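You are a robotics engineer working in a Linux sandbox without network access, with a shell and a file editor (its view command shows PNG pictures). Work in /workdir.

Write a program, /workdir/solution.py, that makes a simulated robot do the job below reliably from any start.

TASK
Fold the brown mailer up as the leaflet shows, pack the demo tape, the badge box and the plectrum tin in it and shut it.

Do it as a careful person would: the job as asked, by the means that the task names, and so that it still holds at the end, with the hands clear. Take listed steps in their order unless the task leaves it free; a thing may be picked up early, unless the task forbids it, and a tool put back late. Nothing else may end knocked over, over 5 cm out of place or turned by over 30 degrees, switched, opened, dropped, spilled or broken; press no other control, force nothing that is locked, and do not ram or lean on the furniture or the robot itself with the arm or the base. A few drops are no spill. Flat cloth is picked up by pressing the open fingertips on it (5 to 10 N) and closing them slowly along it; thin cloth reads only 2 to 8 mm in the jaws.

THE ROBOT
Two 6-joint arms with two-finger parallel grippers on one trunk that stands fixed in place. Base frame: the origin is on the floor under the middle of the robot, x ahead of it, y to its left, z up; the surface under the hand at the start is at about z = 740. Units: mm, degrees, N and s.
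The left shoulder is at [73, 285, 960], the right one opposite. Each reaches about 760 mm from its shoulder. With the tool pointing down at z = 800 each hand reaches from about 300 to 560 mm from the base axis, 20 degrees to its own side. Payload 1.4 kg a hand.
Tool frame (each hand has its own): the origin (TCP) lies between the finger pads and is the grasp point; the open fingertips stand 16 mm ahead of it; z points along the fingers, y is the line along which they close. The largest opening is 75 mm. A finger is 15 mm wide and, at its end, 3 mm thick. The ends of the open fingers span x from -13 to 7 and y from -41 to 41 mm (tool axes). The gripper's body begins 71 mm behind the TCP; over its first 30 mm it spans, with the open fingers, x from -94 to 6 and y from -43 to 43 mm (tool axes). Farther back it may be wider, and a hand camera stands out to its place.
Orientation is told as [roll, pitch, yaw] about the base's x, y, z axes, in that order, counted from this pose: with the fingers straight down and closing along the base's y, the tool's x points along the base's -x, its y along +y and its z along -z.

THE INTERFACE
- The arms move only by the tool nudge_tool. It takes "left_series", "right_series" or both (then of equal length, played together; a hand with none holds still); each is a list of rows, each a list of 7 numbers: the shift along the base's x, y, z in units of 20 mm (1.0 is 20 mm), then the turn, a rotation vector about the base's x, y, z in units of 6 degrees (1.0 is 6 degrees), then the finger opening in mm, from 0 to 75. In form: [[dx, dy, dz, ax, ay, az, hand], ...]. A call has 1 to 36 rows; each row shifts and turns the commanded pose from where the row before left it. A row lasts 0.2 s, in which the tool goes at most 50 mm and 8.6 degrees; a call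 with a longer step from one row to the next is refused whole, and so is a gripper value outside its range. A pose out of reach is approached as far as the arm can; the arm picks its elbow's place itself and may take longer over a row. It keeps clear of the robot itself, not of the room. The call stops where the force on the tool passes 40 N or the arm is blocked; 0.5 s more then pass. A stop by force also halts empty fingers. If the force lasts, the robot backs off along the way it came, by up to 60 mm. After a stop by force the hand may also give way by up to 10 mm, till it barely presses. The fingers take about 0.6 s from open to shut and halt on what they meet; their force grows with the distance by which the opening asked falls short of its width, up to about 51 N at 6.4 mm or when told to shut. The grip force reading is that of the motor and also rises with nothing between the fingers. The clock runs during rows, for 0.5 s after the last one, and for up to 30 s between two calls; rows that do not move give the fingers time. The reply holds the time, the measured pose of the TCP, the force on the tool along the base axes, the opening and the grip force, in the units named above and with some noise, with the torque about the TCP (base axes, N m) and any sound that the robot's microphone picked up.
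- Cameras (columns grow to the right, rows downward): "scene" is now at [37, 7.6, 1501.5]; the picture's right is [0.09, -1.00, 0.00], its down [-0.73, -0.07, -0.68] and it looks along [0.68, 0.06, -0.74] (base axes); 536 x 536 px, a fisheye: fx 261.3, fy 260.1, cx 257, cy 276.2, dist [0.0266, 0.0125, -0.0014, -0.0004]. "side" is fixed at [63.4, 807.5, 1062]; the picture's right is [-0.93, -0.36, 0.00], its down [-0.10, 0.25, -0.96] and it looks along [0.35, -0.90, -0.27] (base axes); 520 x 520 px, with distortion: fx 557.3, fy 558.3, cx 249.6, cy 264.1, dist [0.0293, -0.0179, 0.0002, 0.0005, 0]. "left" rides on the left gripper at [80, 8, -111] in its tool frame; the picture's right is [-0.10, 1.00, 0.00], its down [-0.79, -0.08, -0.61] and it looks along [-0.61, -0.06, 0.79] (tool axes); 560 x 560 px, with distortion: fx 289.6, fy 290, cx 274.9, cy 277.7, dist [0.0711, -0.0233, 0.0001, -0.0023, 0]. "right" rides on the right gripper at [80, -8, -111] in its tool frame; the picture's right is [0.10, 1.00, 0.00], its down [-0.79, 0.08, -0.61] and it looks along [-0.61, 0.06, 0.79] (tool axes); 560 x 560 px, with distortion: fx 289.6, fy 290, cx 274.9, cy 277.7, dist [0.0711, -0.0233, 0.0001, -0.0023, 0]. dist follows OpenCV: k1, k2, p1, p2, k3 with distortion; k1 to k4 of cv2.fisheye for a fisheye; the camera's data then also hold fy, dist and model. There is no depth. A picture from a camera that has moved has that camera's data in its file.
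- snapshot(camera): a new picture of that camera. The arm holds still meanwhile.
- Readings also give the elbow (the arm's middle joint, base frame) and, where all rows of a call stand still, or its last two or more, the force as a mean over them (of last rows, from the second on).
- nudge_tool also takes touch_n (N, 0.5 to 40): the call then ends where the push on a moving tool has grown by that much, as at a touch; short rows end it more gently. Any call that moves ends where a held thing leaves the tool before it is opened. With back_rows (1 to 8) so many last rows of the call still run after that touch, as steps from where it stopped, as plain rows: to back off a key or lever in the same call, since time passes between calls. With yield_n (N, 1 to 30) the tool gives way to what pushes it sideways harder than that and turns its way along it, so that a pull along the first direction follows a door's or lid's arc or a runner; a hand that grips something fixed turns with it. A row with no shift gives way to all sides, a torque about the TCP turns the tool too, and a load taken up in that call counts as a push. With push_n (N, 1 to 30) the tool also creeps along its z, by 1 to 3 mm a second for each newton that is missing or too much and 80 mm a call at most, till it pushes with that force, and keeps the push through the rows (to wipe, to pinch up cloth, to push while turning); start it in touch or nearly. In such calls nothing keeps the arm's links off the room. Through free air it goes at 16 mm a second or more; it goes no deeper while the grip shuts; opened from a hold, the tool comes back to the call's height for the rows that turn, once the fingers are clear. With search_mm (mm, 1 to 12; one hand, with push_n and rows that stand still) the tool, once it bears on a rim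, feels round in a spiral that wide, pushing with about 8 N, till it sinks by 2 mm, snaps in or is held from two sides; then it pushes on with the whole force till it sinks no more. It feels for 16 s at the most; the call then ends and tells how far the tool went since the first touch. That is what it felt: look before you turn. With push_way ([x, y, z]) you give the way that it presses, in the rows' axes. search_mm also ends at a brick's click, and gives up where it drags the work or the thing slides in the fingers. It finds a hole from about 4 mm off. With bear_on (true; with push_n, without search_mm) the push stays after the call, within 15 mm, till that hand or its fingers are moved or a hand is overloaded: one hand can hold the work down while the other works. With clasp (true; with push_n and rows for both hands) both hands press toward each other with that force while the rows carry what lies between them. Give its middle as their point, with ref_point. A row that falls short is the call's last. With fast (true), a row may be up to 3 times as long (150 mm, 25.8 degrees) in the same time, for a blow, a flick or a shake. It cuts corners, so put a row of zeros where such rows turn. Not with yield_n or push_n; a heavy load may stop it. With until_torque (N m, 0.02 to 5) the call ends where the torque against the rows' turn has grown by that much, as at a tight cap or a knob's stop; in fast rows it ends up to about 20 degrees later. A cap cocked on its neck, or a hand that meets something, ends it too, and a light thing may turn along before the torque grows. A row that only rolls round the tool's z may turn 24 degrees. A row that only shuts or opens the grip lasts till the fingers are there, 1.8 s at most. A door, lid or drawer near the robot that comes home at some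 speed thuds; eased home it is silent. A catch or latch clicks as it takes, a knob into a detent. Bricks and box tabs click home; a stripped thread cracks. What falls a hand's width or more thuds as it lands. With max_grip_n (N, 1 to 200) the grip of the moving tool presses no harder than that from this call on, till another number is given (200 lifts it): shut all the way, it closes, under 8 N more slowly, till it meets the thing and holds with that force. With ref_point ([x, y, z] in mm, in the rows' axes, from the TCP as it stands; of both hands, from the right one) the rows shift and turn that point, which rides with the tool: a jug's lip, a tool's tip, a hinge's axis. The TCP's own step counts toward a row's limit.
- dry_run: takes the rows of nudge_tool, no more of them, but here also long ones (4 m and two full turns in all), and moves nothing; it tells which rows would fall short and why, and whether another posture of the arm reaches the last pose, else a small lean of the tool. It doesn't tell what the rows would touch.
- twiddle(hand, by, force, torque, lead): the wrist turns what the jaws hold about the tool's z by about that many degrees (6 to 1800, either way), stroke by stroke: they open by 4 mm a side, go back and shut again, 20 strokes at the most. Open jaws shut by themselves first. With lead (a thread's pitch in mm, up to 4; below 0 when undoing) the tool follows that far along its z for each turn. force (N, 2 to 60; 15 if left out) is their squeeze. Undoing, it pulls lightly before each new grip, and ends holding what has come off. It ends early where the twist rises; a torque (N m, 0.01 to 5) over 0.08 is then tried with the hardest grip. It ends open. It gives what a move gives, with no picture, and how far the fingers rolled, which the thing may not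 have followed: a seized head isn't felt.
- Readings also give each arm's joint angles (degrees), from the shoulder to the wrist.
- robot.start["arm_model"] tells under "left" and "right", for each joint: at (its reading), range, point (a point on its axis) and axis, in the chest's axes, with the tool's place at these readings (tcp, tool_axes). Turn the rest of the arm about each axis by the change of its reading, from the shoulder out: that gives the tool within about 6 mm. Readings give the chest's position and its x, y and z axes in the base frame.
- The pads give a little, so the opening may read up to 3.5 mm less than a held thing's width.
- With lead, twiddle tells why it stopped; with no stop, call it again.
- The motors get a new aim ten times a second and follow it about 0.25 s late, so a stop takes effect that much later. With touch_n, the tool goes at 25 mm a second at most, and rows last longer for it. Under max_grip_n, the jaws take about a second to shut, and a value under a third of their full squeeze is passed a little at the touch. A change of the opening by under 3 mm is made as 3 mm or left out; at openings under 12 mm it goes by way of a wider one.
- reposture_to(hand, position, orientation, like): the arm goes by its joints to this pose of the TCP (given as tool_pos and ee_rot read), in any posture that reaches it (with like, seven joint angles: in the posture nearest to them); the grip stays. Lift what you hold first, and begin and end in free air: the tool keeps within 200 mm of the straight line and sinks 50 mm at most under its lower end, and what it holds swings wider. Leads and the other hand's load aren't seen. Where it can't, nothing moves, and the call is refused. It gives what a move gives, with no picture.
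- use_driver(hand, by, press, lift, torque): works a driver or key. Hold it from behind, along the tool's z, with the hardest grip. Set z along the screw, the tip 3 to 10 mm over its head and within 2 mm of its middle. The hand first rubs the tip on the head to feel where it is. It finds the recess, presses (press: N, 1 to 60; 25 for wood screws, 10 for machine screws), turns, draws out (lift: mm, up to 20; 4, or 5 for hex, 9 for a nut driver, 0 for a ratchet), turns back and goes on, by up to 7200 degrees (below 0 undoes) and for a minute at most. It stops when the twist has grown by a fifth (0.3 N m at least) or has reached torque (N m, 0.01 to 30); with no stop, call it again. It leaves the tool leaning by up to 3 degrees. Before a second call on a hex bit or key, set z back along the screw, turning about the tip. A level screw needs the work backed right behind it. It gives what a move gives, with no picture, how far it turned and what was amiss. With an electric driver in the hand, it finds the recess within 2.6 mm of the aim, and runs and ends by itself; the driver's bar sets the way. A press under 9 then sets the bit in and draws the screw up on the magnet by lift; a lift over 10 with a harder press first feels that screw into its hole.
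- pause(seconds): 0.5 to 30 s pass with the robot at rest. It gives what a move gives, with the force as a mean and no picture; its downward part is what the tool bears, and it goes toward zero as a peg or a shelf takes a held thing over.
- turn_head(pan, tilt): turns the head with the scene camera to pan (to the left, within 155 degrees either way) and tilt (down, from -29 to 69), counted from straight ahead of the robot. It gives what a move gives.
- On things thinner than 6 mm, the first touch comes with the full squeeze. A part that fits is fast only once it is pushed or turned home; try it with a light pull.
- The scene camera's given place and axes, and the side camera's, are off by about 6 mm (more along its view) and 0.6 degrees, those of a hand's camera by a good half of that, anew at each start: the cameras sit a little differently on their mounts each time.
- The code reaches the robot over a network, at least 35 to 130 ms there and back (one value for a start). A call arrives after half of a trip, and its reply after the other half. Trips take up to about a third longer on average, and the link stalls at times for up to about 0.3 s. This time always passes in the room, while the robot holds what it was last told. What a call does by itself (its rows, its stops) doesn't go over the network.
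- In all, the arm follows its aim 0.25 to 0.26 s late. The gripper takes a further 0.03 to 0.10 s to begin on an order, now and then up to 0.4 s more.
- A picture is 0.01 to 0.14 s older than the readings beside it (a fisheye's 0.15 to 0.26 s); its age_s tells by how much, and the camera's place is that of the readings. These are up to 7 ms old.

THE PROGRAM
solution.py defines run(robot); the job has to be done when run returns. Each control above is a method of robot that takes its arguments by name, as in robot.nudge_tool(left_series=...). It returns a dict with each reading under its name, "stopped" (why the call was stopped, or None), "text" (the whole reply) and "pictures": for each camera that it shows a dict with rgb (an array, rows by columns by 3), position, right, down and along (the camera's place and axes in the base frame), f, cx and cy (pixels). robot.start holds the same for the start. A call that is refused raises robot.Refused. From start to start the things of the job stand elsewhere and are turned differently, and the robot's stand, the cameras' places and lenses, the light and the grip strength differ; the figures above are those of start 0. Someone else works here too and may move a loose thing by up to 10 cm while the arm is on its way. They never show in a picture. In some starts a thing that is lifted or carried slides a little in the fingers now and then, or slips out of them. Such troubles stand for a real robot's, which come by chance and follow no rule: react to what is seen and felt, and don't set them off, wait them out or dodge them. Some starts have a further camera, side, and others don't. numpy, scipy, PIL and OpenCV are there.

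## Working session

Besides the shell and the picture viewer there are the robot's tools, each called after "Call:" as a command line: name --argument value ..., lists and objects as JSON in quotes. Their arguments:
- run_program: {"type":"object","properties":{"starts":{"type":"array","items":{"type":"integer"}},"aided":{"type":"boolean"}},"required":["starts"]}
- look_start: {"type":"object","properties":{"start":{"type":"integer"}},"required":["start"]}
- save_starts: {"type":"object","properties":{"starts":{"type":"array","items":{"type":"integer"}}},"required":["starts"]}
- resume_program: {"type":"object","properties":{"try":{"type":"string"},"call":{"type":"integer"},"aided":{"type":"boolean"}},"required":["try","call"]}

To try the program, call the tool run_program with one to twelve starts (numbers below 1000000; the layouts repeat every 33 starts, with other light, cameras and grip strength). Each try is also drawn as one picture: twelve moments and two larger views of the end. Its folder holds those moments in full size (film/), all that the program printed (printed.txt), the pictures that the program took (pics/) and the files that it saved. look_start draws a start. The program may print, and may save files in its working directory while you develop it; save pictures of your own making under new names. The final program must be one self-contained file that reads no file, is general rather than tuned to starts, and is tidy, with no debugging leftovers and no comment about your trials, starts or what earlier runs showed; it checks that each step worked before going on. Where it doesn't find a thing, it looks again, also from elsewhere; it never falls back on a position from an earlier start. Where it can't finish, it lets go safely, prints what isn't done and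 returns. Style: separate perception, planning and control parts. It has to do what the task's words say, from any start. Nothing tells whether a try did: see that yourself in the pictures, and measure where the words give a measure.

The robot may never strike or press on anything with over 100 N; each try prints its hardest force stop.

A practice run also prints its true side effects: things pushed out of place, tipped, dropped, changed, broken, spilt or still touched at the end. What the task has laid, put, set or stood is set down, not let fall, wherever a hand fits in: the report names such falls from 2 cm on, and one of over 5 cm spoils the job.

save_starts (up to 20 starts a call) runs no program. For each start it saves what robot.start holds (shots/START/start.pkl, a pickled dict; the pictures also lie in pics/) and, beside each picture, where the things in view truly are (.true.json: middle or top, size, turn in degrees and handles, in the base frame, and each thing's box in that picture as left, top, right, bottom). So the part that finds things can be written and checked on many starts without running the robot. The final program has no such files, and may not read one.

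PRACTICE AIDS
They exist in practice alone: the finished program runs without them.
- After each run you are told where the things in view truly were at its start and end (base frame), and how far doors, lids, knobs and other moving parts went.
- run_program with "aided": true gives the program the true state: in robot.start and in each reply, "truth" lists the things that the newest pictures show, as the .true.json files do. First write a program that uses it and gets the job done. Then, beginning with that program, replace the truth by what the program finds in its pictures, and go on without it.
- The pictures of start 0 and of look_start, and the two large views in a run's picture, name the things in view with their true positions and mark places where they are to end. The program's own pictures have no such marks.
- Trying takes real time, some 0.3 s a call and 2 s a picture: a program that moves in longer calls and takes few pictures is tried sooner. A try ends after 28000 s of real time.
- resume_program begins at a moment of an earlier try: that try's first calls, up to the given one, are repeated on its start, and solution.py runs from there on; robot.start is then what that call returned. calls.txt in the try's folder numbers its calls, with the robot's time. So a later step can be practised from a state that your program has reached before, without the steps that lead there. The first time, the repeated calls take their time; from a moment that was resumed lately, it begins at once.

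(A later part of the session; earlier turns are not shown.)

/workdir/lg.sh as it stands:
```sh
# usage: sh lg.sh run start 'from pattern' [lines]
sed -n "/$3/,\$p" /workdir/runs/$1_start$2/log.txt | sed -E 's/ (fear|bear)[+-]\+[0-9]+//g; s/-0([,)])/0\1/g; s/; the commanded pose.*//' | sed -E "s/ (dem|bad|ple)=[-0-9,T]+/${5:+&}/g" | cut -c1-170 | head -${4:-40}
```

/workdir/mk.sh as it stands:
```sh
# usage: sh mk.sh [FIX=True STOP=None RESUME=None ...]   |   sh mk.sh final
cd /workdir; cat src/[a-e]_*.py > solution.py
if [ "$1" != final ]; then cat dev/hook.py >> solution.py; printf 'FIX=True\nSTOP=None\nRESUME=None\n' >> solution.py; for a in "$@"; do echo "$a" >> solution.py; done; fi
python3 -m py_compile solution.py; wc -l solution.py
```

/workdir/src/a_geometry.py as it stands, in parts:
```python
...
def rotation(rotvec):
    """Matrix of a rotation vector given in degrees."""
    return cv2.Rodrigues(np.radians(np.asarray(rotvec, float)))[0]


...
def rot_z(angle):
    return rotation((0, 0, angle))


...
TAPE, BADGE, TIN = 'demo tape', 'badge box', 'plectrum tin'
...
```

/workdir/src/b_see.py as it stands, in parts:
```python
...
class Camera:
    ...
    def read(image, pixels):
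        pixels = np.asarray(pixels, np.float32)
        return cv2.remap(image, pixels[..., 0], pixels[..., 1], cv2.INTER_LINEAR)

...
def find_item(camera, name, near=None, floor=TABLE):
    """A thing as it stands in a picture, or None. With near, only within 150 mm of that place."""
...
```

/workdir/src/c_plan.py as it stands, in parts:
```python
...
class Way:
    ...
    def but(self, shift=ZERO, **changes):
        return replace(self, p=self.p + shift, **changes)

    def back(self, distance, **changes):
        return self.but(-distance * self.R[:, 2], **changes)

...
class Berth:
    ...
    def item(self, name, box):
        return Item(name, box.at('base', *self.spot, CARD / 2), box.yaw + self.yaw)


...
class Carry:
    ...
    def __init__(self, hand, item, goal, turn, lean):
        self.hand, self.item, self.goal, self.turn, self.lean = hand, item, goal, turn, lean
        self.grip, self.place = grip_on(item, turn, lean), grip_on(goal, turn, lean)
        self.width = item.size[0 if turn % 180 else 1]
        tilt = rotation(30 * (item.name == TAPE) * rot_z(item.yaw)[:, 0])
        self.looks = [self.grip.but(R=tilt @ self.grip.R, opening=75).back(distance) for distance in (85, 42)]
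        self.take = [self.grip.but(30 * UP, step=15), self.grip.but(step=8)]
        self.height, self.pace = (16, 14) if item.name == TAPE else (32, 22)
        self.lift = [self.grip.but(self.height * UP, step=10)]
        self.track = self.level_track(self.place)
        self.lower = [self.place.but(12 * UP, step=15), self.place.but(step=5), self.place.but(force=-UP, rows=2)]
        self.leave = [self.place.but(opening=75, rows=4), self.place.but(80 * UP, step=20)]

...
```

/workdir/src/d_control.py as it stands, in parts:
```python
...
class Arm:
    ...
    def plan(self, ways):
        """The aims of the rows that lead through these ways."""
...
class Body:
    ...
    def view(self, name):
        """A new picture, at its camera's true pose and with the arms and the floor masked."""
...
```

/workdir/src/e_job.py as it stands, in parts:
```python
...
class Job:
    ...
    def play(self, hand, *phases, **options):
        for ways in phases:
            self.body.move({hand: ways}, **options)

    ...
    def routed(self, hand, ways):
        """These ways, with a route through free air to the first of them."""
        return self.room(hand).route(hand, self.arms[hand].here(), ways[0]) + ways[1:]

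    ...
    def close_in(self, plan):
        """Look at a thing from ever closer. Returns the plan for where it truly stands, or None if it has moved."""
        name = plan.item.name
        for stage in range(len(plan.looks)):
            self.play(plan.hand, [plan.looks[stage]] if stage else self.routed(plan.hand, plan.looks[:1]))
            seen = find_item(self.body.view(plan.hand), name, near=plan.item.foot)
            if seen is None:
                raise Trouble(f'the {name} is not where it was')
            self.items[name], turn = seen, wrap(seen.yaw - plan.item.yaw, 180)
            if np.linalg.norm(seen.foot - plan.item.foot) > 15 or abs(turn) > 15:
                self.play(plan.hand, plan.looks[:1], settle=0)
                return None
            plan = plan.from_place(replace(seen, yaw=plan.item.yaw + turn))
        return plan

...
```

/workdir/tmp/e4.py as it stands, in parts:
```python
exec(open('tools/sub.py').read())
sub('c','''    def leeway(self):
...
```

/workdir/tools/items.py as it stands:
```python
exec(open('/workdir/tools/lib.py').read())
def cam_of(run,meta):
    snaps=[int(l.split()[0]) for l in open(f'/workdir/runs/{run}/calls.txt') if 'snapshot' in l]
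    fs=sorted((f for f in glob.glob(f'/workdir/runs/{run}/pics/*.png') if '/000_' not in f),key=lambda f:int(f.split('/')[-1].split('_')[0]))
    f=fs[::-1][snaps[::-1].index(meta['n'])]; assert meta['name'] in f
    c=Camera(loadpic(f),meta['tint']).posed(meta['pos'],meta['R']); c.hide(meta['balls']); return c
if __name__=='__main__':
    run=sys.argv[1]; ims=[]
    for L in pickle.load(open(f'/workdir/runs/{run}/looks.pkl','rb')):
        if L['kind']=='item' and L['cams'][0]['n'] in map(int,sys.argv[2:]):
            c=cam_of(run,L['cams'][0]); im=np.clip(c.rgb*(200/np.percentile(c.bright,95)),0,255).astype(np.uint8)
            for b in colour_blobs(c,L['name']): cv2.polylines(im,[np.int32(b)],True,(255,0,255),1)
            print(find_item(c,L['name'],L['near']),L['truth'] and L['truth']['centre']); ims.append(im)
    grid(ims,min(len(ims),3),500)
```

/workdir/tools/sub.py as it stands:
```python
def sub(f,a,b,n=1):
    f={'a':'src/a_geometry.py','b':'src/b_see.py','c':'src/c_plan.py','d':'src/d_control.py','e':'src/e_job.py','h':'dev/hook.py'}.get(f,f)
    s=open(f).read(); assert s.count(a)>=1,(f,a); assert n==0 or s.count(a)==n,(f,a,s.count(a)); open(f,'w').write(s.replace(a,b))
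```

```bash
cd /workdir && cat src/b_see.py
```

```text
# ======================================================================================
# Perception: cameras, the mailer's outline, the things to pack, the arms' errors
# ======================================================================================


class Camera:
    """One picture with the pose and the lens of the camera that took it.

    Colours are told as warmth (blue to brown) and greenness (red to green), both counted from the tint of the
    pale table. Where the tint isn't given, the picture's own pale parts tell it.
    """

    def __init__(self, picture, tint=None):
        self.pos = vec(*picture['position'])
        u, _, v = np.linalg.svd(np.column_stack([picture['right'], picture['down'], picture['along']]))
        self.R = u @ v
        self.focal = vec(picture['f'], picture.get('fy', picture['f']))
        self.centre = vec(picture['cx'], picture['cy'])
        self.lens = np.r_[picture.get('dist', ()), np.zeros(5)][:5]
        self.fisheye = picture.get('model') == 'fisheye'
        self.rgb = cv2.GaussianBlur(np.asarray(picture['rgb'], np.float32), (0, 0), 0.7)
        self.size = vec(*self.rgb.shape[1::-1])
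        red, green, blue = cv2.split(self.rgb + 8)
        self.bright = self.rgb.mean(2)
        self.lit = self.bright > 0.45 * np.percentile(self.bright, 80)
        warmth = (red - blue) / (red + blue)
        greenness = 0.42 * warmth + (green - red) / (green + red)
        if tint is None:
            tint = np.percentile(warmth[self.lit], 20), np.median(greenness[self.lit])
        self.tint, self.warmth, self.greenness = tint, warmth - float(tint[0]), greenness - float(tint[1])
        self.clear = np.ones_like(self.bright)

    def posed(self, pos, R):
        other = copy.copy(self)
        other.pos, other.R = pos, R
        return other

    def nudged(self, change):
        """The camera shifted by change[:3] and turned by change[3:]."""
        return self.posed(self.pos + change[:3], rotation(change[3:]) @ self.R)

    def project(self, points):
        x, y, z = np.moveaxis((points - self.pos) @ self.R, -1, 0)
        k = self.lens
        if self.fisheye:
            r = np.hypot(x, y) + 1e-9
            t = np.arctan2(r, z)
            scale = t * np.polyval([k[3], k[2], k[1], k[0], 1], t * t) / r
            u, v = x * scale, y * scale
        else:
            depth = np.maximum(z, np.hypot(x, y) / 1.55 + 1e-9)
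            x, y = x / depth, y / depth
            r2 = x * x + y * y
            scale = 1 + r2 * (k[0] + r2 * (k[1] + r2 * k[4]))
            u = x * scale + 2 * k[2] * x * y + k[3] * (r2 + 2 * x * x)
            v = y * scale + 2 * k[3] * x * y + k[2] * (r2 + 2 * y * y)
        return np.stack([u, v], -1) * self.focal + self.centre

    def shows(self, pixels, border=2):
        return ((pixels > border) & (pixels < self.size - 1 - border)).all(-1)

    def ray(self, pixel):
        """Line of sight through a pixel, found by refining the lens-free guess."""
        slope = (pixel - self.centre) / self.focal
        for _ in range(12):
            slope = slope + (pixel - self.project(self.pos + self.R @ (*slope, 1))) / self.focal
        return self.R @ (*slope, 1)

    def on_level(self, pixel, height):
        ray = self.ray(pixel)
        return self.pos + ray * (height - self.pos[2]) / ray[2]

    def hide(self, balls):
        """Mark the parts of the picture that these balls cover."""
        for *centre, radius in balls:
            sight = centre - self.pos
            distance = np.linalg.norm(sight)
            if distance > radius + 25 and sight @ self.R[:, 2] > 0.55 * distance:
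                side = unit(np.cross(sight, (0.3, 0.5, 0.8)))
                angles = np.linspace(0, 2 * np.pi, 12)
                ring = np.outer(np.cos(angles), side) + np.outer(np.sin(angles), np.cross(side, sight / distance))
                cv2.fillConvexPoly(self.clear, self.project(centre + 1.15 * radius * ring).astype(np.int32), 0)

    def hide_floor(self, edge):
        """Mark the parts of the picture that look past the table's near edge, which lies at this x."""
        square = 50 * np.array([(0, 0, 0), (-1, 0, 0), (-1, 1, 0), (0, 1, 0)])
        for x, y in itertools.product(range(0, 300, 50), range(-700, 700, 50)):
            corners = square + (edge - x, y, TABLE)
            if ((corners - self.pos) @ self.R[:, 2] > 0).all():
                cv2.fillConvexPoly(self.clear, np.round(self.project(corners)).astype(np.int32), 0)

    @staticmethod
    def read(image, pixels):
        pixels = np.asarray(pixels, np.float32)
        return cv2.remap(image, pixels[..., 0], pixels[..., 1], cv2.INTER_LINEAR)

    def card_evidence(self):
        """Per pixel: 1 where it has the colour of card, -1 where it is pale, 0 where it is dark or gaudy."""
        evidence = np.clip((self.warmth - 0.1) / 0.04, -1, 1)
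        evidence[(evidence < 0) & ~self.lit] = 0
        evidence[(abs(self.greenness) > 0.06) | (self.warmth < -0.15)] = 0
        return evidence * self.clear


def near_edge(camera):
    """The x from which on the pale table is seen. Nearer than that there is the floor or the robot's stand."""
    x, y = np.meshgrid(np.arange(STAND_FRONT, 380, 3), np.arange(-450, 450, 10), indexing='ij')
    pale = camera.read(camera.card_evidence(), camera.project(np.stack([x, y, np.full(x.shape, TABLE)], -1))) < -0.5
    return x[pale.mean(1) < 0.2].max(initial=STAND_FRONT) + 3


def least_squares(residuals, start, spread, scale, rounds=3):
    """Robust Gauss-Newton fit, drawn to zero with the given spread. Returns the fit and its information."""
    x = np.array(start, float)
    for _ in range(rounds):
        r = residuals(x)
        J = np.column_stack([(residuals(x + step) - r) / 0.01 for step in 0.01 * np.eye(len(x))])
        weights = 1 / (1 + (r / scale) ** 2)
        information = J.T @ (J * weights[:, None])
        x -= np.linalg.solve(information + np.diag(spread ** -2.0), J.T @ (weights * r) + x / spread ** 2)
    return x, information


class Rim:
    """Points along the edges of all panels, and a raster of each panel, in the blank's own frame."""
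    SPACING, RASTER = 5.0, 320

    def __init__(self):
        points, tangents, owners, self.rasters = [], [], [], {}
        for index, (name, panel) in enumerate(PANELS.items()):
            outline = np.array(panel[3], float)
            if cv2.contourArea(outline.astype(np.float32), True) < 0:
                outline = outline[::-1]
            for a, b in zip(outline, np.roll(outline, -1, 0)):
                length = np.linalg.norm(b - a)
                for along in np.arange(4, length - 3, self.SPACING):
                    points.append((*(a + (b - a) * along / length), 0))
                    tangents.append((*(b - a) / length, 0))
                    owners.append(index)
            raster = np.zeros((2 * self.RASTER, 2 * self.RASTER), np.uint8)
            cv2.fillPoly(raster, [np.round(outline + self.RASTER).astype(np.int32)], 1)
            self.rasters[name] = cv2.dilate(raster, np.ones((3, 3), np.uint8)) > 0
        self.points, self.tangents, self.owners = map(np.array, (points, tangents, owners))

    @staticmethod
    def carried(mailer, owners, local, shifted=True):
        R, p = map(np.array, zip(*(mailer.frame(name) for name in PANELS)))
        return np.einsum('nij,nj->ni', R[owners], local) + shifted * p[owners]

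    def covers(self, mailer, eye, points):
        """Whether the line of sight through each point meets the mailer anywhere."""
        hit = np.zeros(len(points), bool)
        for name, raster in self.rasters.items():
            R, p = mailer.frame(name)
            origin, rays = (eye - p) @ R, (points - eye) @ R
            for face in (-CARD / 2, CARD / 2):
                reach = (face - origin[2]) / (rays[:, 2] + 1e-9)
                cells = np.clip(origin[:2] + rays[:, :2] * reach[:, None] + self.RASTER + 0.5, 0, 2 * self.RASTER - 1)
                hit |= raster[cells[:, 1].astype(int), cells[:, 0].astype(int)] & (reach > 0)
        return hit

    def outline(self, mailer, camera):
        """The rim points on the mailer's silhouette: their panels, places in them and outward ways in the picture."""
        points = self.carried(mailer, self.owners, self.points)
        tangents = self.carried(mailer, self.owners, self.tangents, False)
        outward = self.carried(mailer, self.owners, np.cross(self.tangents, UP), False)
        normals = self.carried(mailer, self.owners, np.tile(UP, (len(points), 1)), False)
        sight = points - camera.pos
        across = np.cross(tangents, sight / np.linalg.norm(sight, axis=1, keepdims=True))
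        width = np.linalg.norm(across, axis=1, keepdims=True)
        across *= np.sign((across * outward).sum(1, keepdims=True)) / (width + 1e-9)
        face = np.sign((across * normals).sum(1, keepdims=True)) * CARD / 2
        points = points + face * normals
        pixels = camera.project(points)
        keep = (width[:, 0] > 0.35) & camera.shows(pixels, 4) & (camera.read(camera.clear, pixels[None])[0] > 0.5)
        for gap in (2.5, 7):
            keep[keep] = ~self.covers(mailer, camera.pos, (points + gap * across)[keep])
        ways = (camera.project(points + tangents) - pixels)[:, ::-1] * (1, -1)
        ways *= np.sign((ways * (camera.project(points + across) - pixels)).sum(1, keepdims=True))
        ways /= np.linalg.norm(ways, axis=1, keepdims=True) + 1e-9
        return self.owners[keep], (self.points + face * UP)[keep], ways[keep]


RIM = Rim()
GOOD_FIT, FAIR_FIT = 0.62, 0.4


def strongest_step(steps, pixels, ways, offsets):
    """Where each row of step strengths peaks, as pixels, with the peak's height. Near peaks are favoured."""
    rows = np.arange(len(steps))
    best = np.clip((steps * (1 - 0.4 * (offsets / offsets[-1]) ** 2)).argmax(1), 1, len(offsets) - 2)
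    before, peak, after = steps[rows, best - 1], steps[rows, best], steps[rows, best + 1]
    fine = np.clip((before - after) / (2 * (before - 2 * peak + after) - 1e-9), -1, 1)
    return pixels + ways * (offsets[best] + fine * (offsets[1] - offsets[0]))[:, None], peak


def card_edges(camera, pixels, ways, reach):
    """Search outward through each pixel for the step from card to a pale ground."""
    offsets = np.arange(-reach, reach + 0.1, 0.5)
    line = pixels[:, None] + ways[:, None] * offsets[:, None]
    inside, outside = line - 1.2 * ways[:, None], line + 1.2 * ways[:, None]
    steps = camera.read(camera.warmth, inside) - camera.read(camera.warmth, outside)
    beyond = line + 3.5 * ways[:, None]
    pale = camera.read(camera.bright, beyond) > 0.8 * camera.read(camera.bright, line - 3.5 * ways[:, None])
    found, strength = strongest_step(steps * pale * camera.shows(beyond), pixels, ways, offsets)
    return found, strength > 0.06


@dataclass
class Fit:
    """Result of fitting the mailer's outline to pictures."""
    mailer: Mailer
    cameras: list
    information: np.ndarray
    matched: int
    expected: int

    @property
    def share(self):
        return self.matched / max(self.expected, 1)


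def fit_outline(mailer, cameras, camera_spreads, place_spread=(0, 0), angle_spreads=None, reaches=(16, 9, 5, 3, 2)):
    """Adjust the mailer's place, some of its creases and the cameras' poses till its outline fits the pictures.

    Each spread tells how far the given value may be off: (mm, degrees) for a pose, degrees for a crease.
    The reaches are the search ranges of the rounds, in pixels.
    """
    creases = angle_spreads or {}
    spread = np.concatenate([np.repeat(s, 3) for s in camera_spreads]
                            + [np.repeat(place_spread, (2, 1)), list(creases.values())]) + 1e-4
    count = 6 * len(cameras)

    def model(x):
        moved = mailer.placed(*(mailer.pos[:2] + x[count:count + 2]), mailer.yaw + x[count + 2])
        moved = moved.bent({name: mailer.angles[name] + change for name, change in zip(creases, x[count + 3:])})
        return moved, [camera.nudged(x[6 * k:6 * k + 6]) for k, camera in enumerate(cameras)]

    def residuals(x):
        moved, eyes = model(x)
        return np.concatenate([((eye.project(RIM.carried(moved, owners, local)) - found) * ways).sum(1)
                               for eye, (owners, local, ways, found) in zip(eyes, matches)])

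    x = np.zeros(len(spread))
    for reach in reaches:
        moved, eyes = model(x)
        matches, expected = [], 0
        for eye in eyes:
            owners, local, ways = RIM.outline(moved, eye)
            found, good = np.zeros((0, 2)), np.zeros(0, bool)
            if len(owners):
                found, good = card_edges(eye, eye.project(RIM.carried(moved, owners, local)), ways, reach)
            matches.append((owners[good], local[good], ways[good], found[good]))
            expected += len(good)
        x, information = least_squares(residuals, x, spread, max(reach / 5, 0.5), 2)
    return Fit(*model(x), information, int((abs(residuals(x)) < 1.2).sum()), expected)


def find_mailer(camera, mailer, turns, within):
    """Search the table for the mailer as it is folded: turned by one of the turns and within so many mm.

    Returns it with the share of it that was seen as card.
    """
    step, half = 5, 90
    x, y = np.meshgrid(np.arange(40, 860, step), np.arange(-720, 720, step), indexing='ij')
    grid = np.stack([x, y, np.full(x.shape, TABLE)], -1)
    pixels = camera.project(grid)
    evidence = np.pad(camera.read(camera.card_evidence(), pixels) * camera.shows(pixels), half)
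    allowed = (np.linalg.norm(grid - mailer.pos, axis=-1) < within) & (x > 160) & (x < 660)
    best = (-np.inf,)
    for turn in turns:
        turned = mailer.placed(*mailer.pos[:2], mailer.yaw + turn)
        shape = np.zeros((2 * half + 1, 2 * half + 1), np.float32)
        for name in PANELS:
            sight = turned.corners(name) - camera.pos
            shadow = camera.pos + sight * (TABLE - camera.pos[2]) / sight[:, 2:] - mailer.pos
            cv2.fillPoly(shape, [np.round((shadow[:, 1::-1] / step + half) * 16).astype(np.int32)], 1, shift=4)
        scores = np.where(allowed, cv2.matchTemplate(evidence, shape, cv2.TM_CCORR) / shape.sum(), -1)
        cell = np.unravel_index(scores.argmax(), scores.shape)
        best = max(best, (scores[cell], *grid[cell][:2], wrap(turned.yaw)))
    return mailer.placed(*best[1:]), best[0]


def locate_camera(camera, blank):
    """Fit of a camera's true pose to the flat blank, whose place is known."""
    seen, _ = find_mailer(camera, blank, range(-12, 13, 3), 130)
    T = rot_z(blank.yaw - seen.yaw)
    start = camera.posed(blank.pos + T @ (camera.pos - seen.pos), T @ camera.R)
    return fit_outline(blank, [start], [(15, 3)], reaches=(24, 16, 9, 5, 3, 2))


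class Silhouettes:
    """Rates guesses of the mailer by how much card, and how little else, they cover in some pictures."""

    def __init__(self, cameras, centre):
        self.cameras = cameras
        self.evidence = []
        for camera in cameras:
            evidence = camera.card_evidence()[::2, ::2]
            pixel_area = (2 * np.linalg.norm(camera.pos - centre) / camera.focal[0]) ** 2
            self.evidence.append(np.where(evidence > 0, evidence, 2 * evidence) * pixel_area)

    def score(self, mailer):
        """The area in square mm."""
        corners = [mailer.corners(name) for name in PANELS]
        cuts = np.cumsum([len(c) for c in corners])[:-1]
        total = 0.0
        for camera, evidence in zip(self.cameras, self.evidence):
            mask = np.zeros(evidence.shape, np.uint8)
            for outline in np.split(np.round(camera.project(np.vstack(corners)) * 8).astype(np.int32), cuts):
                cv2.fillPoly(mask, [outline], 1, shift=4)
            total += evidence[mask > 0].sum()
        return total

    def best_angles(self, mailer, ranges):
        """Search each crease through its range. Where the pictures can't tell, the angle stays."""
        for crease, (low, high) in [*ranges.items()] * min(len(ranges), 2):
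            now = mailer.angles[crease]
            best = max([now, *np.arange(low, high + 1, 6)],
                       key=lambda angle: self.score(mailer.bent({crease: angle})) - 6 * abs(angle - now))
            mailer = mailer.bent({crease: best})
        return mailer


def read_mailer(guesses, cameras, ranges, slack=(12, 4)):
    """The mailer as the pictures show it. The first camera is the head's.

    The creases named in ranges are searched; where no guess fits, the table around it is searched too.
    """
    silhouettes = Silhouettes(cameras, guesses[0].pos)
    spreads = [(1.0, 0.12)] * len(cameras)

    def refined(guess):
        loose = {**{crease: 2 for crease in ('front', 'back', 'lid')}, **dict.fromkeys(('base', *ranges), 8)}
        loose = {crease: spread for crease, spread in loose.items() if crease in ranges or guess.angles[crease]}
        fit = fit_outline(guess, cameras, spreads, slack, loose)
        searched = silhouettes.best_angles(fit.mailer, ranges)
        if any(abs(searched.angles[crease] - fit.mailer.angles[crease]) > 5 for crease in ranges):
            fit = fit_outline(searched, cameras, spreads, slack, loose)
        return fit

    fits = []
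    for guess in guesses:
        fits.append(refined(guess))
        if fits[-1].share < GOOD_FIT:
            fits.append(refined(find_mailer(cameras[0], guess, range(-28, 29, 4), 140)[0]))
        if fits[-1].share >= GOOD_FIT:
            break
    return max(fits, key=lambda fit: silhouettes.score(fit.mailer))


def coloured_part(name, pixel):
    """Corners, as shares of a thing's size, of the part of it that its colour gives away.

    The corners are blunted as pixels of that many mm blur them.
    """
    low, high, blunt = {TAPE: ((-0.455, -0.38, 0.07), (0.125, -0.38, 0.97), 2.6 * pixel * vec(1, 0, 1)),
                        BADGE: ((-0.49, -0.49, 0.1), (0.49, 0.49, 0.97), 0.8 * pixel * vec(1, 1, 0)),
                        TIN: ((-0.49, -0.49, 0.15), (0.49, 0.49, 0.92), (4 + 0.5 * pixel) * vec(1, 1, 0))}[name]
    signs = np.array([(x, y, z) for x in (1, -1) for y in (1, -1) for z in (1, -1)])
    corners = np.where(signs > 0, high, low)
    return np.vstack([corners - signs * cut for cut in np.diag(blunt / SIZES[name]) if cut.any()])


def blobs(strength):
    """Convex outlines of the patches where the strength passes 1, each drawn at half of its contrast."""
    mask = cv2.morphologyEx((strength > 1).astype(np.uint8), cv2.MORPH_OPEN, np.ones((3, 3), np.uint8))
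    count, labels, boxes, _ = cv2.connectedComponentsWithStats(cv2.dilate(mask, np.ones((5, 5), np.uint8)))
    for index in range(1, count):
        left, top, width, height, area = boxes[index]
        if area > 90:
            window = np.s_[top:top + height, left:left + width]
            patch = strength[window] * (labels[window] == index)
            fine = cv2.resize(patch.astype(np.float32), None, fx=3, fy=3, interpolation=cv2.INTER_LINEAR)
            inside = (fine > np.median(patch[patch > 1]) / 2).astype(np.uint8)
            points = cv2.findNonZero(cv2.morphologyEx(inside, cv2.MORPH_OPEN, np.ones((7, 7), np.uint8)))
            if points is not None:
                yield (cv2.convexHull(points)[:, 0] - 1) / 3 + (left, top)


def colour_blobs(camera, name):
    """Outlines of the patches that have a thing's colour. The tape's green label may be faint behind its case."""
    if name != TAPE:
        return blobs({BADGE: camera.warmth / -0.16, TIN: camera.greenness / -0.07}[name] * (camera.bright > 12))
    label = cv2.GaussianBlur(camera.greenness, (0, 0), 0.9) * (camera.bright > 12)
    dim = camera.bright < 0.8 * np.percentile(camera.bright, 80)
    return itertools.chain(blobs(label / 0.028), blobs(label * dim / 0.014))


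def find_item(camera, name, near=None, floor=TABLE):
    """A thing as it stands in a picture, or None. With near, only within 150 mm of that place."""
    angles = np.linspace(0, 2 * np.pi, 36, endpoint=False)
    ways = np.array([np.cos(angles), np.sin(angles)])
    best, least = None, 0.7
    for blob in colour_blobs(camera, name):
        middle = camera.on_level(blob.mean(0), floor + SIZES[name][2] / 2)
        ahead = (middle - camera.pos) @ camera.R[:, 2] > 0
        if not (ahead and camera.shows(blob).all() and 100 < middle[0] < 760 and abs(middle[1]) < 680):
            continue
        if near is not None and np.linalg.norm((middle - near)[:2]) > 150:
            continue
        extent = (blob @ ways).max(0)
        scale = np.linalg.norm(middle - camera.pos) / camera.focal[0]
        part = coloured_part(name, scale)
        for yaw in range(0, 360 if name == TAPE else 180, 30):
            def guess(x):
                return Item(name, vec(middle[0] + x[0], middle[1] + x[1], floor), yaw + x[2])

            def misfit(x):
                return ((camera.project(guess(x).at(part)) @ ways).max(0) - extent) * scale + x[3]

            x = np.zeros(4)
            for robustness in (8, 1.5):
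                x, _ = least_squares(misfit, x, vec(60, 60, 40, 0.3), robustness)
            item, error = guess(x), (abs(misfit(x)).mean() + abs(x[3]) / 3) / (2 + scale)
            if error < least and (name != TAPE or (camera.pos - item.foot) @ rot_z(item.yaw)[:, 1] < 0):
                best, least = item, error
    return best


def seen_in_box(camera, name, box):
    """Whether a picture from above the box shows a good patch of a thing's colour inside it."""
    for blob in colour_blobs(camera, name):
        middle = camera.on_level(blob.mean(0), TABLE + 0.7 * SIZES[name][2])
        pixel = np.linalg.norm(middle - camera.pos) / camera.focal[0]
        area = cv2.contourArea(blob.astype(np.float32)) * pixel ** 2
        if area > 250 and (abs(box.local(middle)[:2]) < (84, 60)).all():
            return True
    return False


class ArmErrors:
    """How an arm and its camera truly stand, given its readings.

    Each term has a typical value and a spread: the joints' zeros, their sag per N m, the play of their gears,
    the shift and the tilt of the arm's foot, and the shift and the turn of the camera on its mount.
    """
    TERMS = {'zero': (np.zeros(6), vec(0.4, 0.6, 0.5, 2.0, 1.5, 2.2)),
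             'sag': (vec(0, 0.05, 0.07, 0.47, 0.42, 0), vec(0.001, 0.02, 0.04, 0.15, 0.17, 0.001)),
             'play': (vec(0.15, 0.05, 0.02, 0.04, 0.05, 0.04), np.full(6, 0.015)),
             'shift': (vec(6, -1, -3), vec(7, 3, 3.5)),
             'tilt': (vec(0, -0.95, 0), vec(0.25, 0.3, 0.001)),
             'camera shift': (ZERO, np.full(3, 2.7)),
             'camera turn': (ZERO, np.full(3, 0.2))}
    TYPICAL, SPREAD = (np.concatenate(column) for column in zip(*TERMS.values()))

    def __init__(self, hand, change=0.0):
        self.hand = hand
        cuts = np.cumsum([len(typical) for typical, _ in self.TERMS.values()])[:-1]
        self.terms = dict(zip(self.TERMS, np.split(self.TYPICAL + change, cuts)))
        self.tilt = rotation(self.terms['tilt'])

    def _offsets(self, q, flanks):
        return self.terms['zero'] + self.terms['sag'] * weight_torques(self.hand, q) - self.terms['play'] * flanks

    def true_pose(self, q, flanks):
        """Pose of the TCP at these readings; flanks tells which way each joint last moved."""
        p, R = forward(self.hand, q + self._offsets(q, flanks))
        foot = shoulder(self.hand)
        return foot + self.terms['shift'] + self.tilt @ (p - foot), self.tilt @ R

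    def readings_for(self, p, R, flanks):
        """Joint readings at which the TCP truly has this pose."""
        foot = shoulder(self.hand)
        q = inverse(self.hand, foot + (p - foot - self.terms['shift']) @ self.tilt, self.tilt.T @ R, stretch=True)
        return q - self._offsets(q - self.terms['zero'], flanks)

    def camera_pose(self, shot):
        p, R = self.true_pose(shot.q, shot.flanks)
        return p + R @ (shot.mount + self.terms['camera shift']), R @ rotation(self.terms['camera turn']) @ shot.axes


@dataclass
class Shot:
    """A hand camera's picture with the arm's readings and the camera's given place on the tool."""
    hand: str
    camera: Camera
    q: np.ndarray
    flanks: np.ndarray
    mount: np.ndarray
    axes: np.ndarray


def calibrate(blank, shots):
    """Both arms' errors and the blank's exact place, from pictures of the flat blank.

    Also returns how many pictures of the poorer hand agree with the result.
    """
    sightings = []
    for shot in shots:
        fit = locate_camera(shot.camera, blank)
        if fit.matched > 50 and fit.share > 0.6:
            doubt = 9 * np.linalg.inv(fit.information[:6, :6] + 1e-6 * np.eye(6)) + np.diag([0.09] * 3 + [0.0025] * 3)
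            sightings.append((shot, fit.cameras[0], np.linalg.cholesky(np.linalg.inv(doubt)).T))

    def unpack(x):
        return {hand: ArmErrors(hand, change) for hand, change in zip(SIDE, np.split(x[3:], 2))}

    def residuals(x):
        errors, T, rows = unpack(x), rot_z(x[2]), [np.zeros(0)]
        for shot, seen, weight in sightings:
            p, R = errors[shot.hand].camera_pose(shot)
            seen_at = blank.pos + (*x[:2], 0) + T @ (seen.pos - blank.pos)
            rows.append(weight @ np.r_[p - seen_at, rotvec_of(R @ (T @ seen.R).T)])
        return np.concatenate(rows)

    spread = np.r_[12, 12, 1.5, ArmErrors.SPREAD, ArmErrors.SPREAD]
    x, _ = least_squares(residuals, np.zeros(len(spread)), spread, 60, 2)
    x, _ = least_squares(residuals, x, spread, 2, 3)
    agree = abs(residuals(x)).reshape(-1, 6).max(1) < 3.5
    count = min(sum(good and shot.hand == hand for good, (shot, _, _) in zip(agree, sightings)) for hand in SIDE)
    return unpack(x), blank.placed(*(blank.pos[:2] + x[:2]), blank.yaw + x[2]), count
```

```bash
cd /workdir && python3 tools/items.py 094_start12 338 339 352 2>&1 | tail; sh lg.sh 094 12 'pack the demo' 40 1
```

```text
None [336.0, 471.0, 775.0]
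None [336.0, 471.0, 775.0]
== 335 pack the demo tape sim 656 real 1598
336 looks l(-462,-133,119) F(-1,1,0) e(1,1,2) r(0,0,0) w75.0  
337 ITEM demo tape left (0,-3,-3) 
338 looks l(-460,-111,81) F(0,-1,0) e(3,-2,-1) r(-1,0,0) w75.0  
339 ITEM demo tape left none 
Starting over: the demo tape is not where it was.
343 SURVEY 790/846=0.93 0.2s d (1,0,0)  
344 look r(37,-29,193) F(2,-2,-2) e(-2,1,3) r(0,0,1) w50.1  
345 INBOX demo tape False (-469,-85,34) 45 0 
346 look r(237,-39,243) F(1,1,0) e(-2,1,4) r(0,0,0) w50.1  
347 pose_both l(-399,-91,360) F(0,1,0) e(2,-2,1) r(0,0,0) w75.0 r(396,-87,368) F(0,1,1) e(-3,2,9) r(1,-1,1) w50.1  
348 ITEM demo tape scene (-2,4,1) 
349 looks l(-461,-135,117) F(1,0,0) e(1,-1,1) r(-1,0,0) w75.0  
350 ITEM demo tape left (-2,-1,-1) 
351 looks l(-463,-111,82) F(-2,-1,1) e(0,-1,1) r(0,0,0) w75.0  
352 ITEM demo tape left none 
Starting over: the demo tape is not where it was.
356 SURVEY 782/834=0.94 0.2s d (1,0,0)  
357 look r(38,-28,194) F(1,-2,0) e(-2,1,4) r(0,0,0) w50.1  
358 INBOX demo tape False (-469,-85,34) 45 0 
359 look r(237,-38,243) F(0,1,0) e(-2,2,4) r(1,0,0) w50.1  
360 pose_both l(-402,-92,360) F(0,1,0) e(-1,-2,1) r(0,0,0) w75.0 r(397,-86,367) F(1,1,1) e(-2,3,9) r(1,0,0) w50.1  
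361 ITEM demo tape scene (-2,4,2) 
362 looks l(-461,-134,117) F(0,0,1) e(1,0,0) r(-1,0,0) w75.0  
363 ITEM demo tape left (-1,-1,-7) 
364 looks l(-465,-111,82) F(1,0,2) e(1,-2,1) r(0,0,0) w75.0  
365 ITEM demo tape left (1,-1,-6) 
366 take l(-467,-85,47) F(-1,0,0) e(1,-1,0) r(0,0,0) w75.0  
367 width l(-467,-86,47) F(0,-1,0) e(1,-1,0) r(0,0,0) w31.4  
368 grip l(-468,-85,47) F(0,0,-1) e(0,0,0) r(0,0,0) w16.5 dem=335,470,775,-51 
369 carry l(-467,-86,62) F(0,-1,-1) e(1,-2,-1) r(0,0,0) w16.5 dem=334,469,790,-51,T1 
371 carry l(0,30,140) F(-1,-3,-1) e(0,-1,-2) r(0,0,0) w16.5 dem=450,2,868,-91,T1 
372 carry l(-1,30,49) F(0,-1,2) e(-1,-2,0) r(0,0,0) w16.5 dem=450,2,778,-91 
373 leave l(1,31,161) F(0,-1,0) e(1,0,2) r(0,0,0) w26.6  
374 exit l(-228,-20,191) F(0,1,1) e(-3,-1,1) r(0,0,0) w26.6  
378 SURVEY 782/811=0.96 0.2s d (1,0,0)  
379 look r(36,-27,195) F(2,-1,-1) e(-4,3,5) r(0,0,1) w50.1  
380 INBOX demo tape True (0,29,37) -1 0 
381 look r(238,-38,242) F(2,1,0) e(-1,1,4) r(0,0,0) w50.1  
== 381 fold the left wing sim 740 real 1716
```

```bash
cd /workdir && python3 tools/items.py 094_start12 337 339 350 352 363 365 2>&1 | tail
```

```text
Item(name='demo tape', foot=array([334.31, 465.44, 740.  ]), yaw=np.float64(312.2454805504646)) [336.0, 471.0, 775.0]
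None [336.0, 471.0, 775.0]
Item(name='demo tape', foot=array([332.79, 466.56, 740.  ]), yaw=np.float64(314.2840666388543)) [336.0, 471.0, 775.0]
None [336.0, 471.0, 775.0]
Item(name='demo tape', foot=array([333.75, 467.29, 740.  ]), yaw=np.float64(307.8166345353556)) [336.0, 471.0, 775.0]
Item(name='demo tape', foot=array([334.95, 466.93, 740.  ]), yaw=np.float64(309.4249673968395)) [336.0, 471.0, 775.0]
```

View /workdir/tmp/m.png

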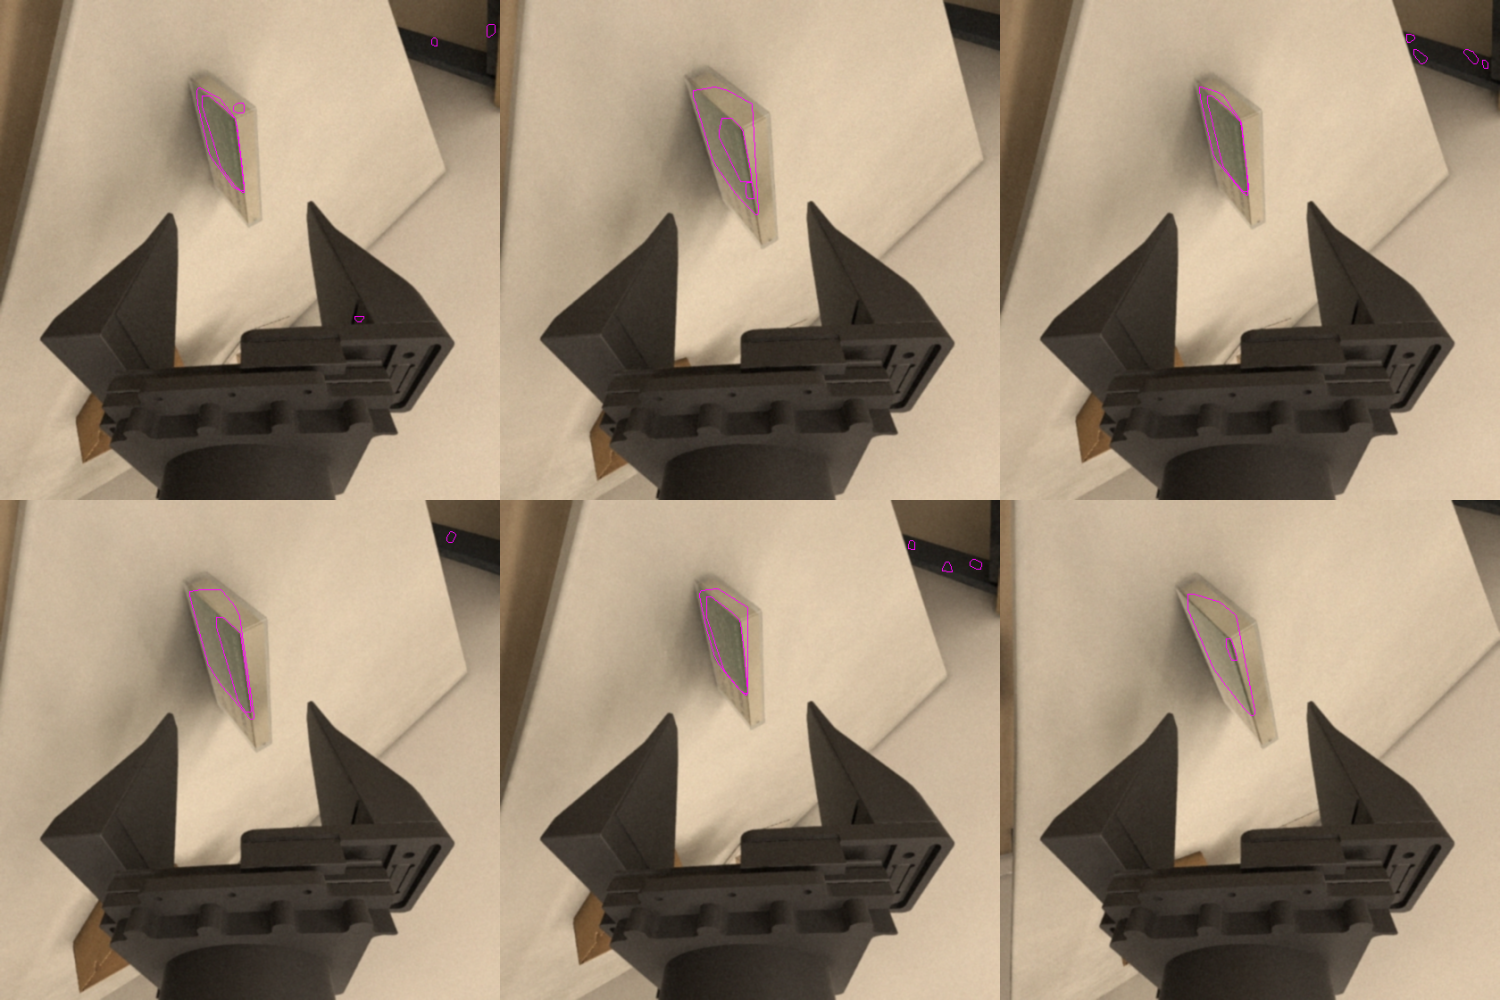

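```bash
cd /workdir && cat > tmp/e.py <<'EOF'
exec(open('tools/sub.py').read())
sub('c','''        tilt = rotation(30 * (item.name == TAPE) * rot_z(item.yaw)[:, 0])
        self.looks = [self.grip.but(R=tilt @ self.grip.R, opening=75).back(distance) for distance in (85, 42)]
''','''        along, across, _ = rot_z(item.yaw).T * (item.name == TAPE)
        facing = self.grip.but(-25 * across, R=rotation(30 * along) @ self.grip.R, opening=75)
        self.looks = [facing.back(distance) for distance in (85, 46)]
''')
sub('e','''        name = plan.item.name
        for stage in range(len(plan.looks)):
            self.play(plan.hand, [plan.looks[stage]] if stage else self.routed(plan.hand, plan.looks[:1]))
            seen = find_item(self.body.view(plan.hand), name, near=plan.item.foot)
            if seen is None:
''','''        def seen_after(ways):
            self.play(hand, ways)
            return find_item(self.body.view(hand), name, near=plan.item.foot)

        hand, name = plan.hand, plan.item.name
        for closer in (False, True):
            far, near = plan.looks
            seen = seen_after([near]) or seen_after([far]) if closer else seen_after(self.routed(hand, [far]))
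            if seen is None:
''')
sub('e','''                self.play(plan.hand, plan.looks[:1], settle=0)
''','''                self.play(hand, [far], settle=0)
''')
EOF
python3 tmp/e.py; sh mk.sh FIX=False; cat tools/fake.py | head -80; time python3 tools/fake.py 99 0 1 2 3 4 17 19 20 21 22 2>&1 | tail -30
```

```text
2394 solution.py
exec(open('/workdir/tools/lib.py').read())
import inspect,collections
def truth_of(k):
    T={}
    for f in glob.glob(f'/workdir/shots/{k}/pics/*.true.json'):
        j=json.load(open(f)); T.update({t['name']:t for t in (j if isinstance(j,list) else j['things'])})
    return T
def where():
    return '/'.join('%s:%d'%(f.function,f.lineno) for f in inspect.stack(0)[::-1] if f.filename.endswith('e_job.py') and f.function not in ('achieve','play','visit','routed','run','<lambda>','<dictcomp>','achieve_fold','prepared_attempt'))
NOTES=collections.OrderedDict()
def note(kind,v):
    k=(kind,where().split('/',1)[0].split(':')[0],where().split('/')[-1]); NOTES[k]=min(NOTES.get(k,1e9),v)
class Fake:
    class Refused(Exception): pass
    def __init__(s,k):
        s.start=pickle.load(open(f'/workdir/shots/{k}/start.pkl','rb')); s.pose={h:pose_of(s.start,h) for h in SIDE}; s.w=dict.fromkeys(SIDE,75); s.t=0; s.n=0
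    def reply(s):
        r=dict(stopped=None,text='click'); s.n+=1
        for h,(p,R) in s.pose.items():
            r[h+'_tool_pos']=p; r[h+'_ee_rot']=Rotation.from_matrix(R@TOOL_DOWN.T).as_euler('xyz',degrees=True); r[h+'_width']=s.w[h] if s.w[h]>0 else 60
        return r
    def nudge_tool(s,**k):
        for h in SIDE:
            rows=k.get(h+'_series',[]); assert len(rows)<=36
            for r in rows:
                r=np.array(r); assert np.linalg.norm(r[:3])<=2.5 and np.linalg.norm(r[3:6])*6<=8.6
                p,R=s.pose[h]; s.pose[h]=p,R=p+20*r[:3],rotation(6*r[3:6])@R; s.w[h]=r[6]
                m=leeway(h,Way(p+R@TIP,R))
                if m<2: note('leeway '+h,m)
        g=(cdist(*(B[:,:3] for B in [arm_balls(h,inverse(h,*s.pose[h],True),s.w[h]) for h in SIDE]))-arm_balls('left',np.zeros(6),0)[:,3][None]-arm_balls('left',np.zeros(6),0)[:,3][:,None]).min()
        if g<10: note('arms',g)
        s.t+=.6+.2*max(len(k.get(h+'_series',[])) for h in SIDE); return s.reply()
    def pause(s,seconds): s.t+=seconds; return s.reply()
    def turn_head(s,**k): return s.reply()
_route=Room.route
def route(self,hand,start,end):
    path=_route(self,hand,start,end); r=self.risk(hand,[start,*path],max(start.opening,end.opening or 0))
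    if r>5: note('risk '+hand,-r)
    return path
Room.route=route
def fake_run(k,verbose=False,jitter=0,upto=99):
    global find_item,seen_in_box
    T=truth_of(k); robot=Fake(k); job=Job(robot); t=T['brown mailer']; job.mailer=Mailer(*t['centre'][:2],t['yaw']); rng=np.random.default_rng(k)
    for n in SIZES:
        if n not in T: print(k,'no truth for',n); T[n]=dict(centre=(400,-500+100*(n==TIN)) if n!=TAPE else (400,400),yaw=-50)
    job.items={n:Item(n,vec(*T[n]['centre'][:2],TABLE),T[n]['yaw']) for n in SIZES}
    def survey(ranges=None):
        job.pose_both(watching); m=(job.outcomes or [job.mailer])[0]
        if job.outcomes: m=m.placed(*(m.pos[:2]+jitter*rng.uniform(-10,10,2)),m.yaw+jitter*rng.uniform(-3,3))
        job.mailer=m; job.outcomes=[]
    job.survey=survey; job.glance=lambda *a:None; job.body.view=lambda n:None
    find_item=lambda cam,name,near=None:job.items[name]; seen_in_box=lambda *a:True
    job.pose_both(stowed); t0=time.time()
    for name,step in job.steps()[1:upto]:
        try: step()
        except Trouble as e: print(k,'GAVE UP',name,e); break
        if verbose: print(name,round(robot.t),robot.n,round(time.time()-t0,1))
    return job,robot
if __name__=='__main__':
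    for k in map(int,sys.argv[2:]):
        job,robot=fake_run(k,len(sys.argv)==3,0,int(sys.argv[1])); print('start',k,round(robot.t),*[f'\n   {a} {v:.0f}' for a,v in NOTES.items()]); NOTES.clear()
start 0 782 
   ('leeway left', 'fold_wing', 'attempt:457') 2
start 1 801 
   ('leeway left', 'fold_wing', 'attempt:457') 1
start 2 740 
   ('leeway left', 'fold_wing', 'attempt:457') 1
start 3 817 
   ('leeway left', 'fold_wing', 'attempt:457') 2
start 4 816 
   ('leeway left', 'fold_wing', 'attempt:457') 2
start 17 774 
   ('leeway left', 'fold_wing', 'attempt:457') 2
start 19 787 
   ('leeway left', 'fold_wing', 'attempt:457') 2
start 20 829 
   ('leeway left', 'fold_wing', 'attempt:457') 2
start 21 821 
   ('leeway left', 'fold_wing', 'attempt:457') 1
start 22 787 
   ('leeway left', 'fold_wing', 'attempt:457') 2
real	1m2.421s
user	1m2.438s
sys	0m0.137s
```

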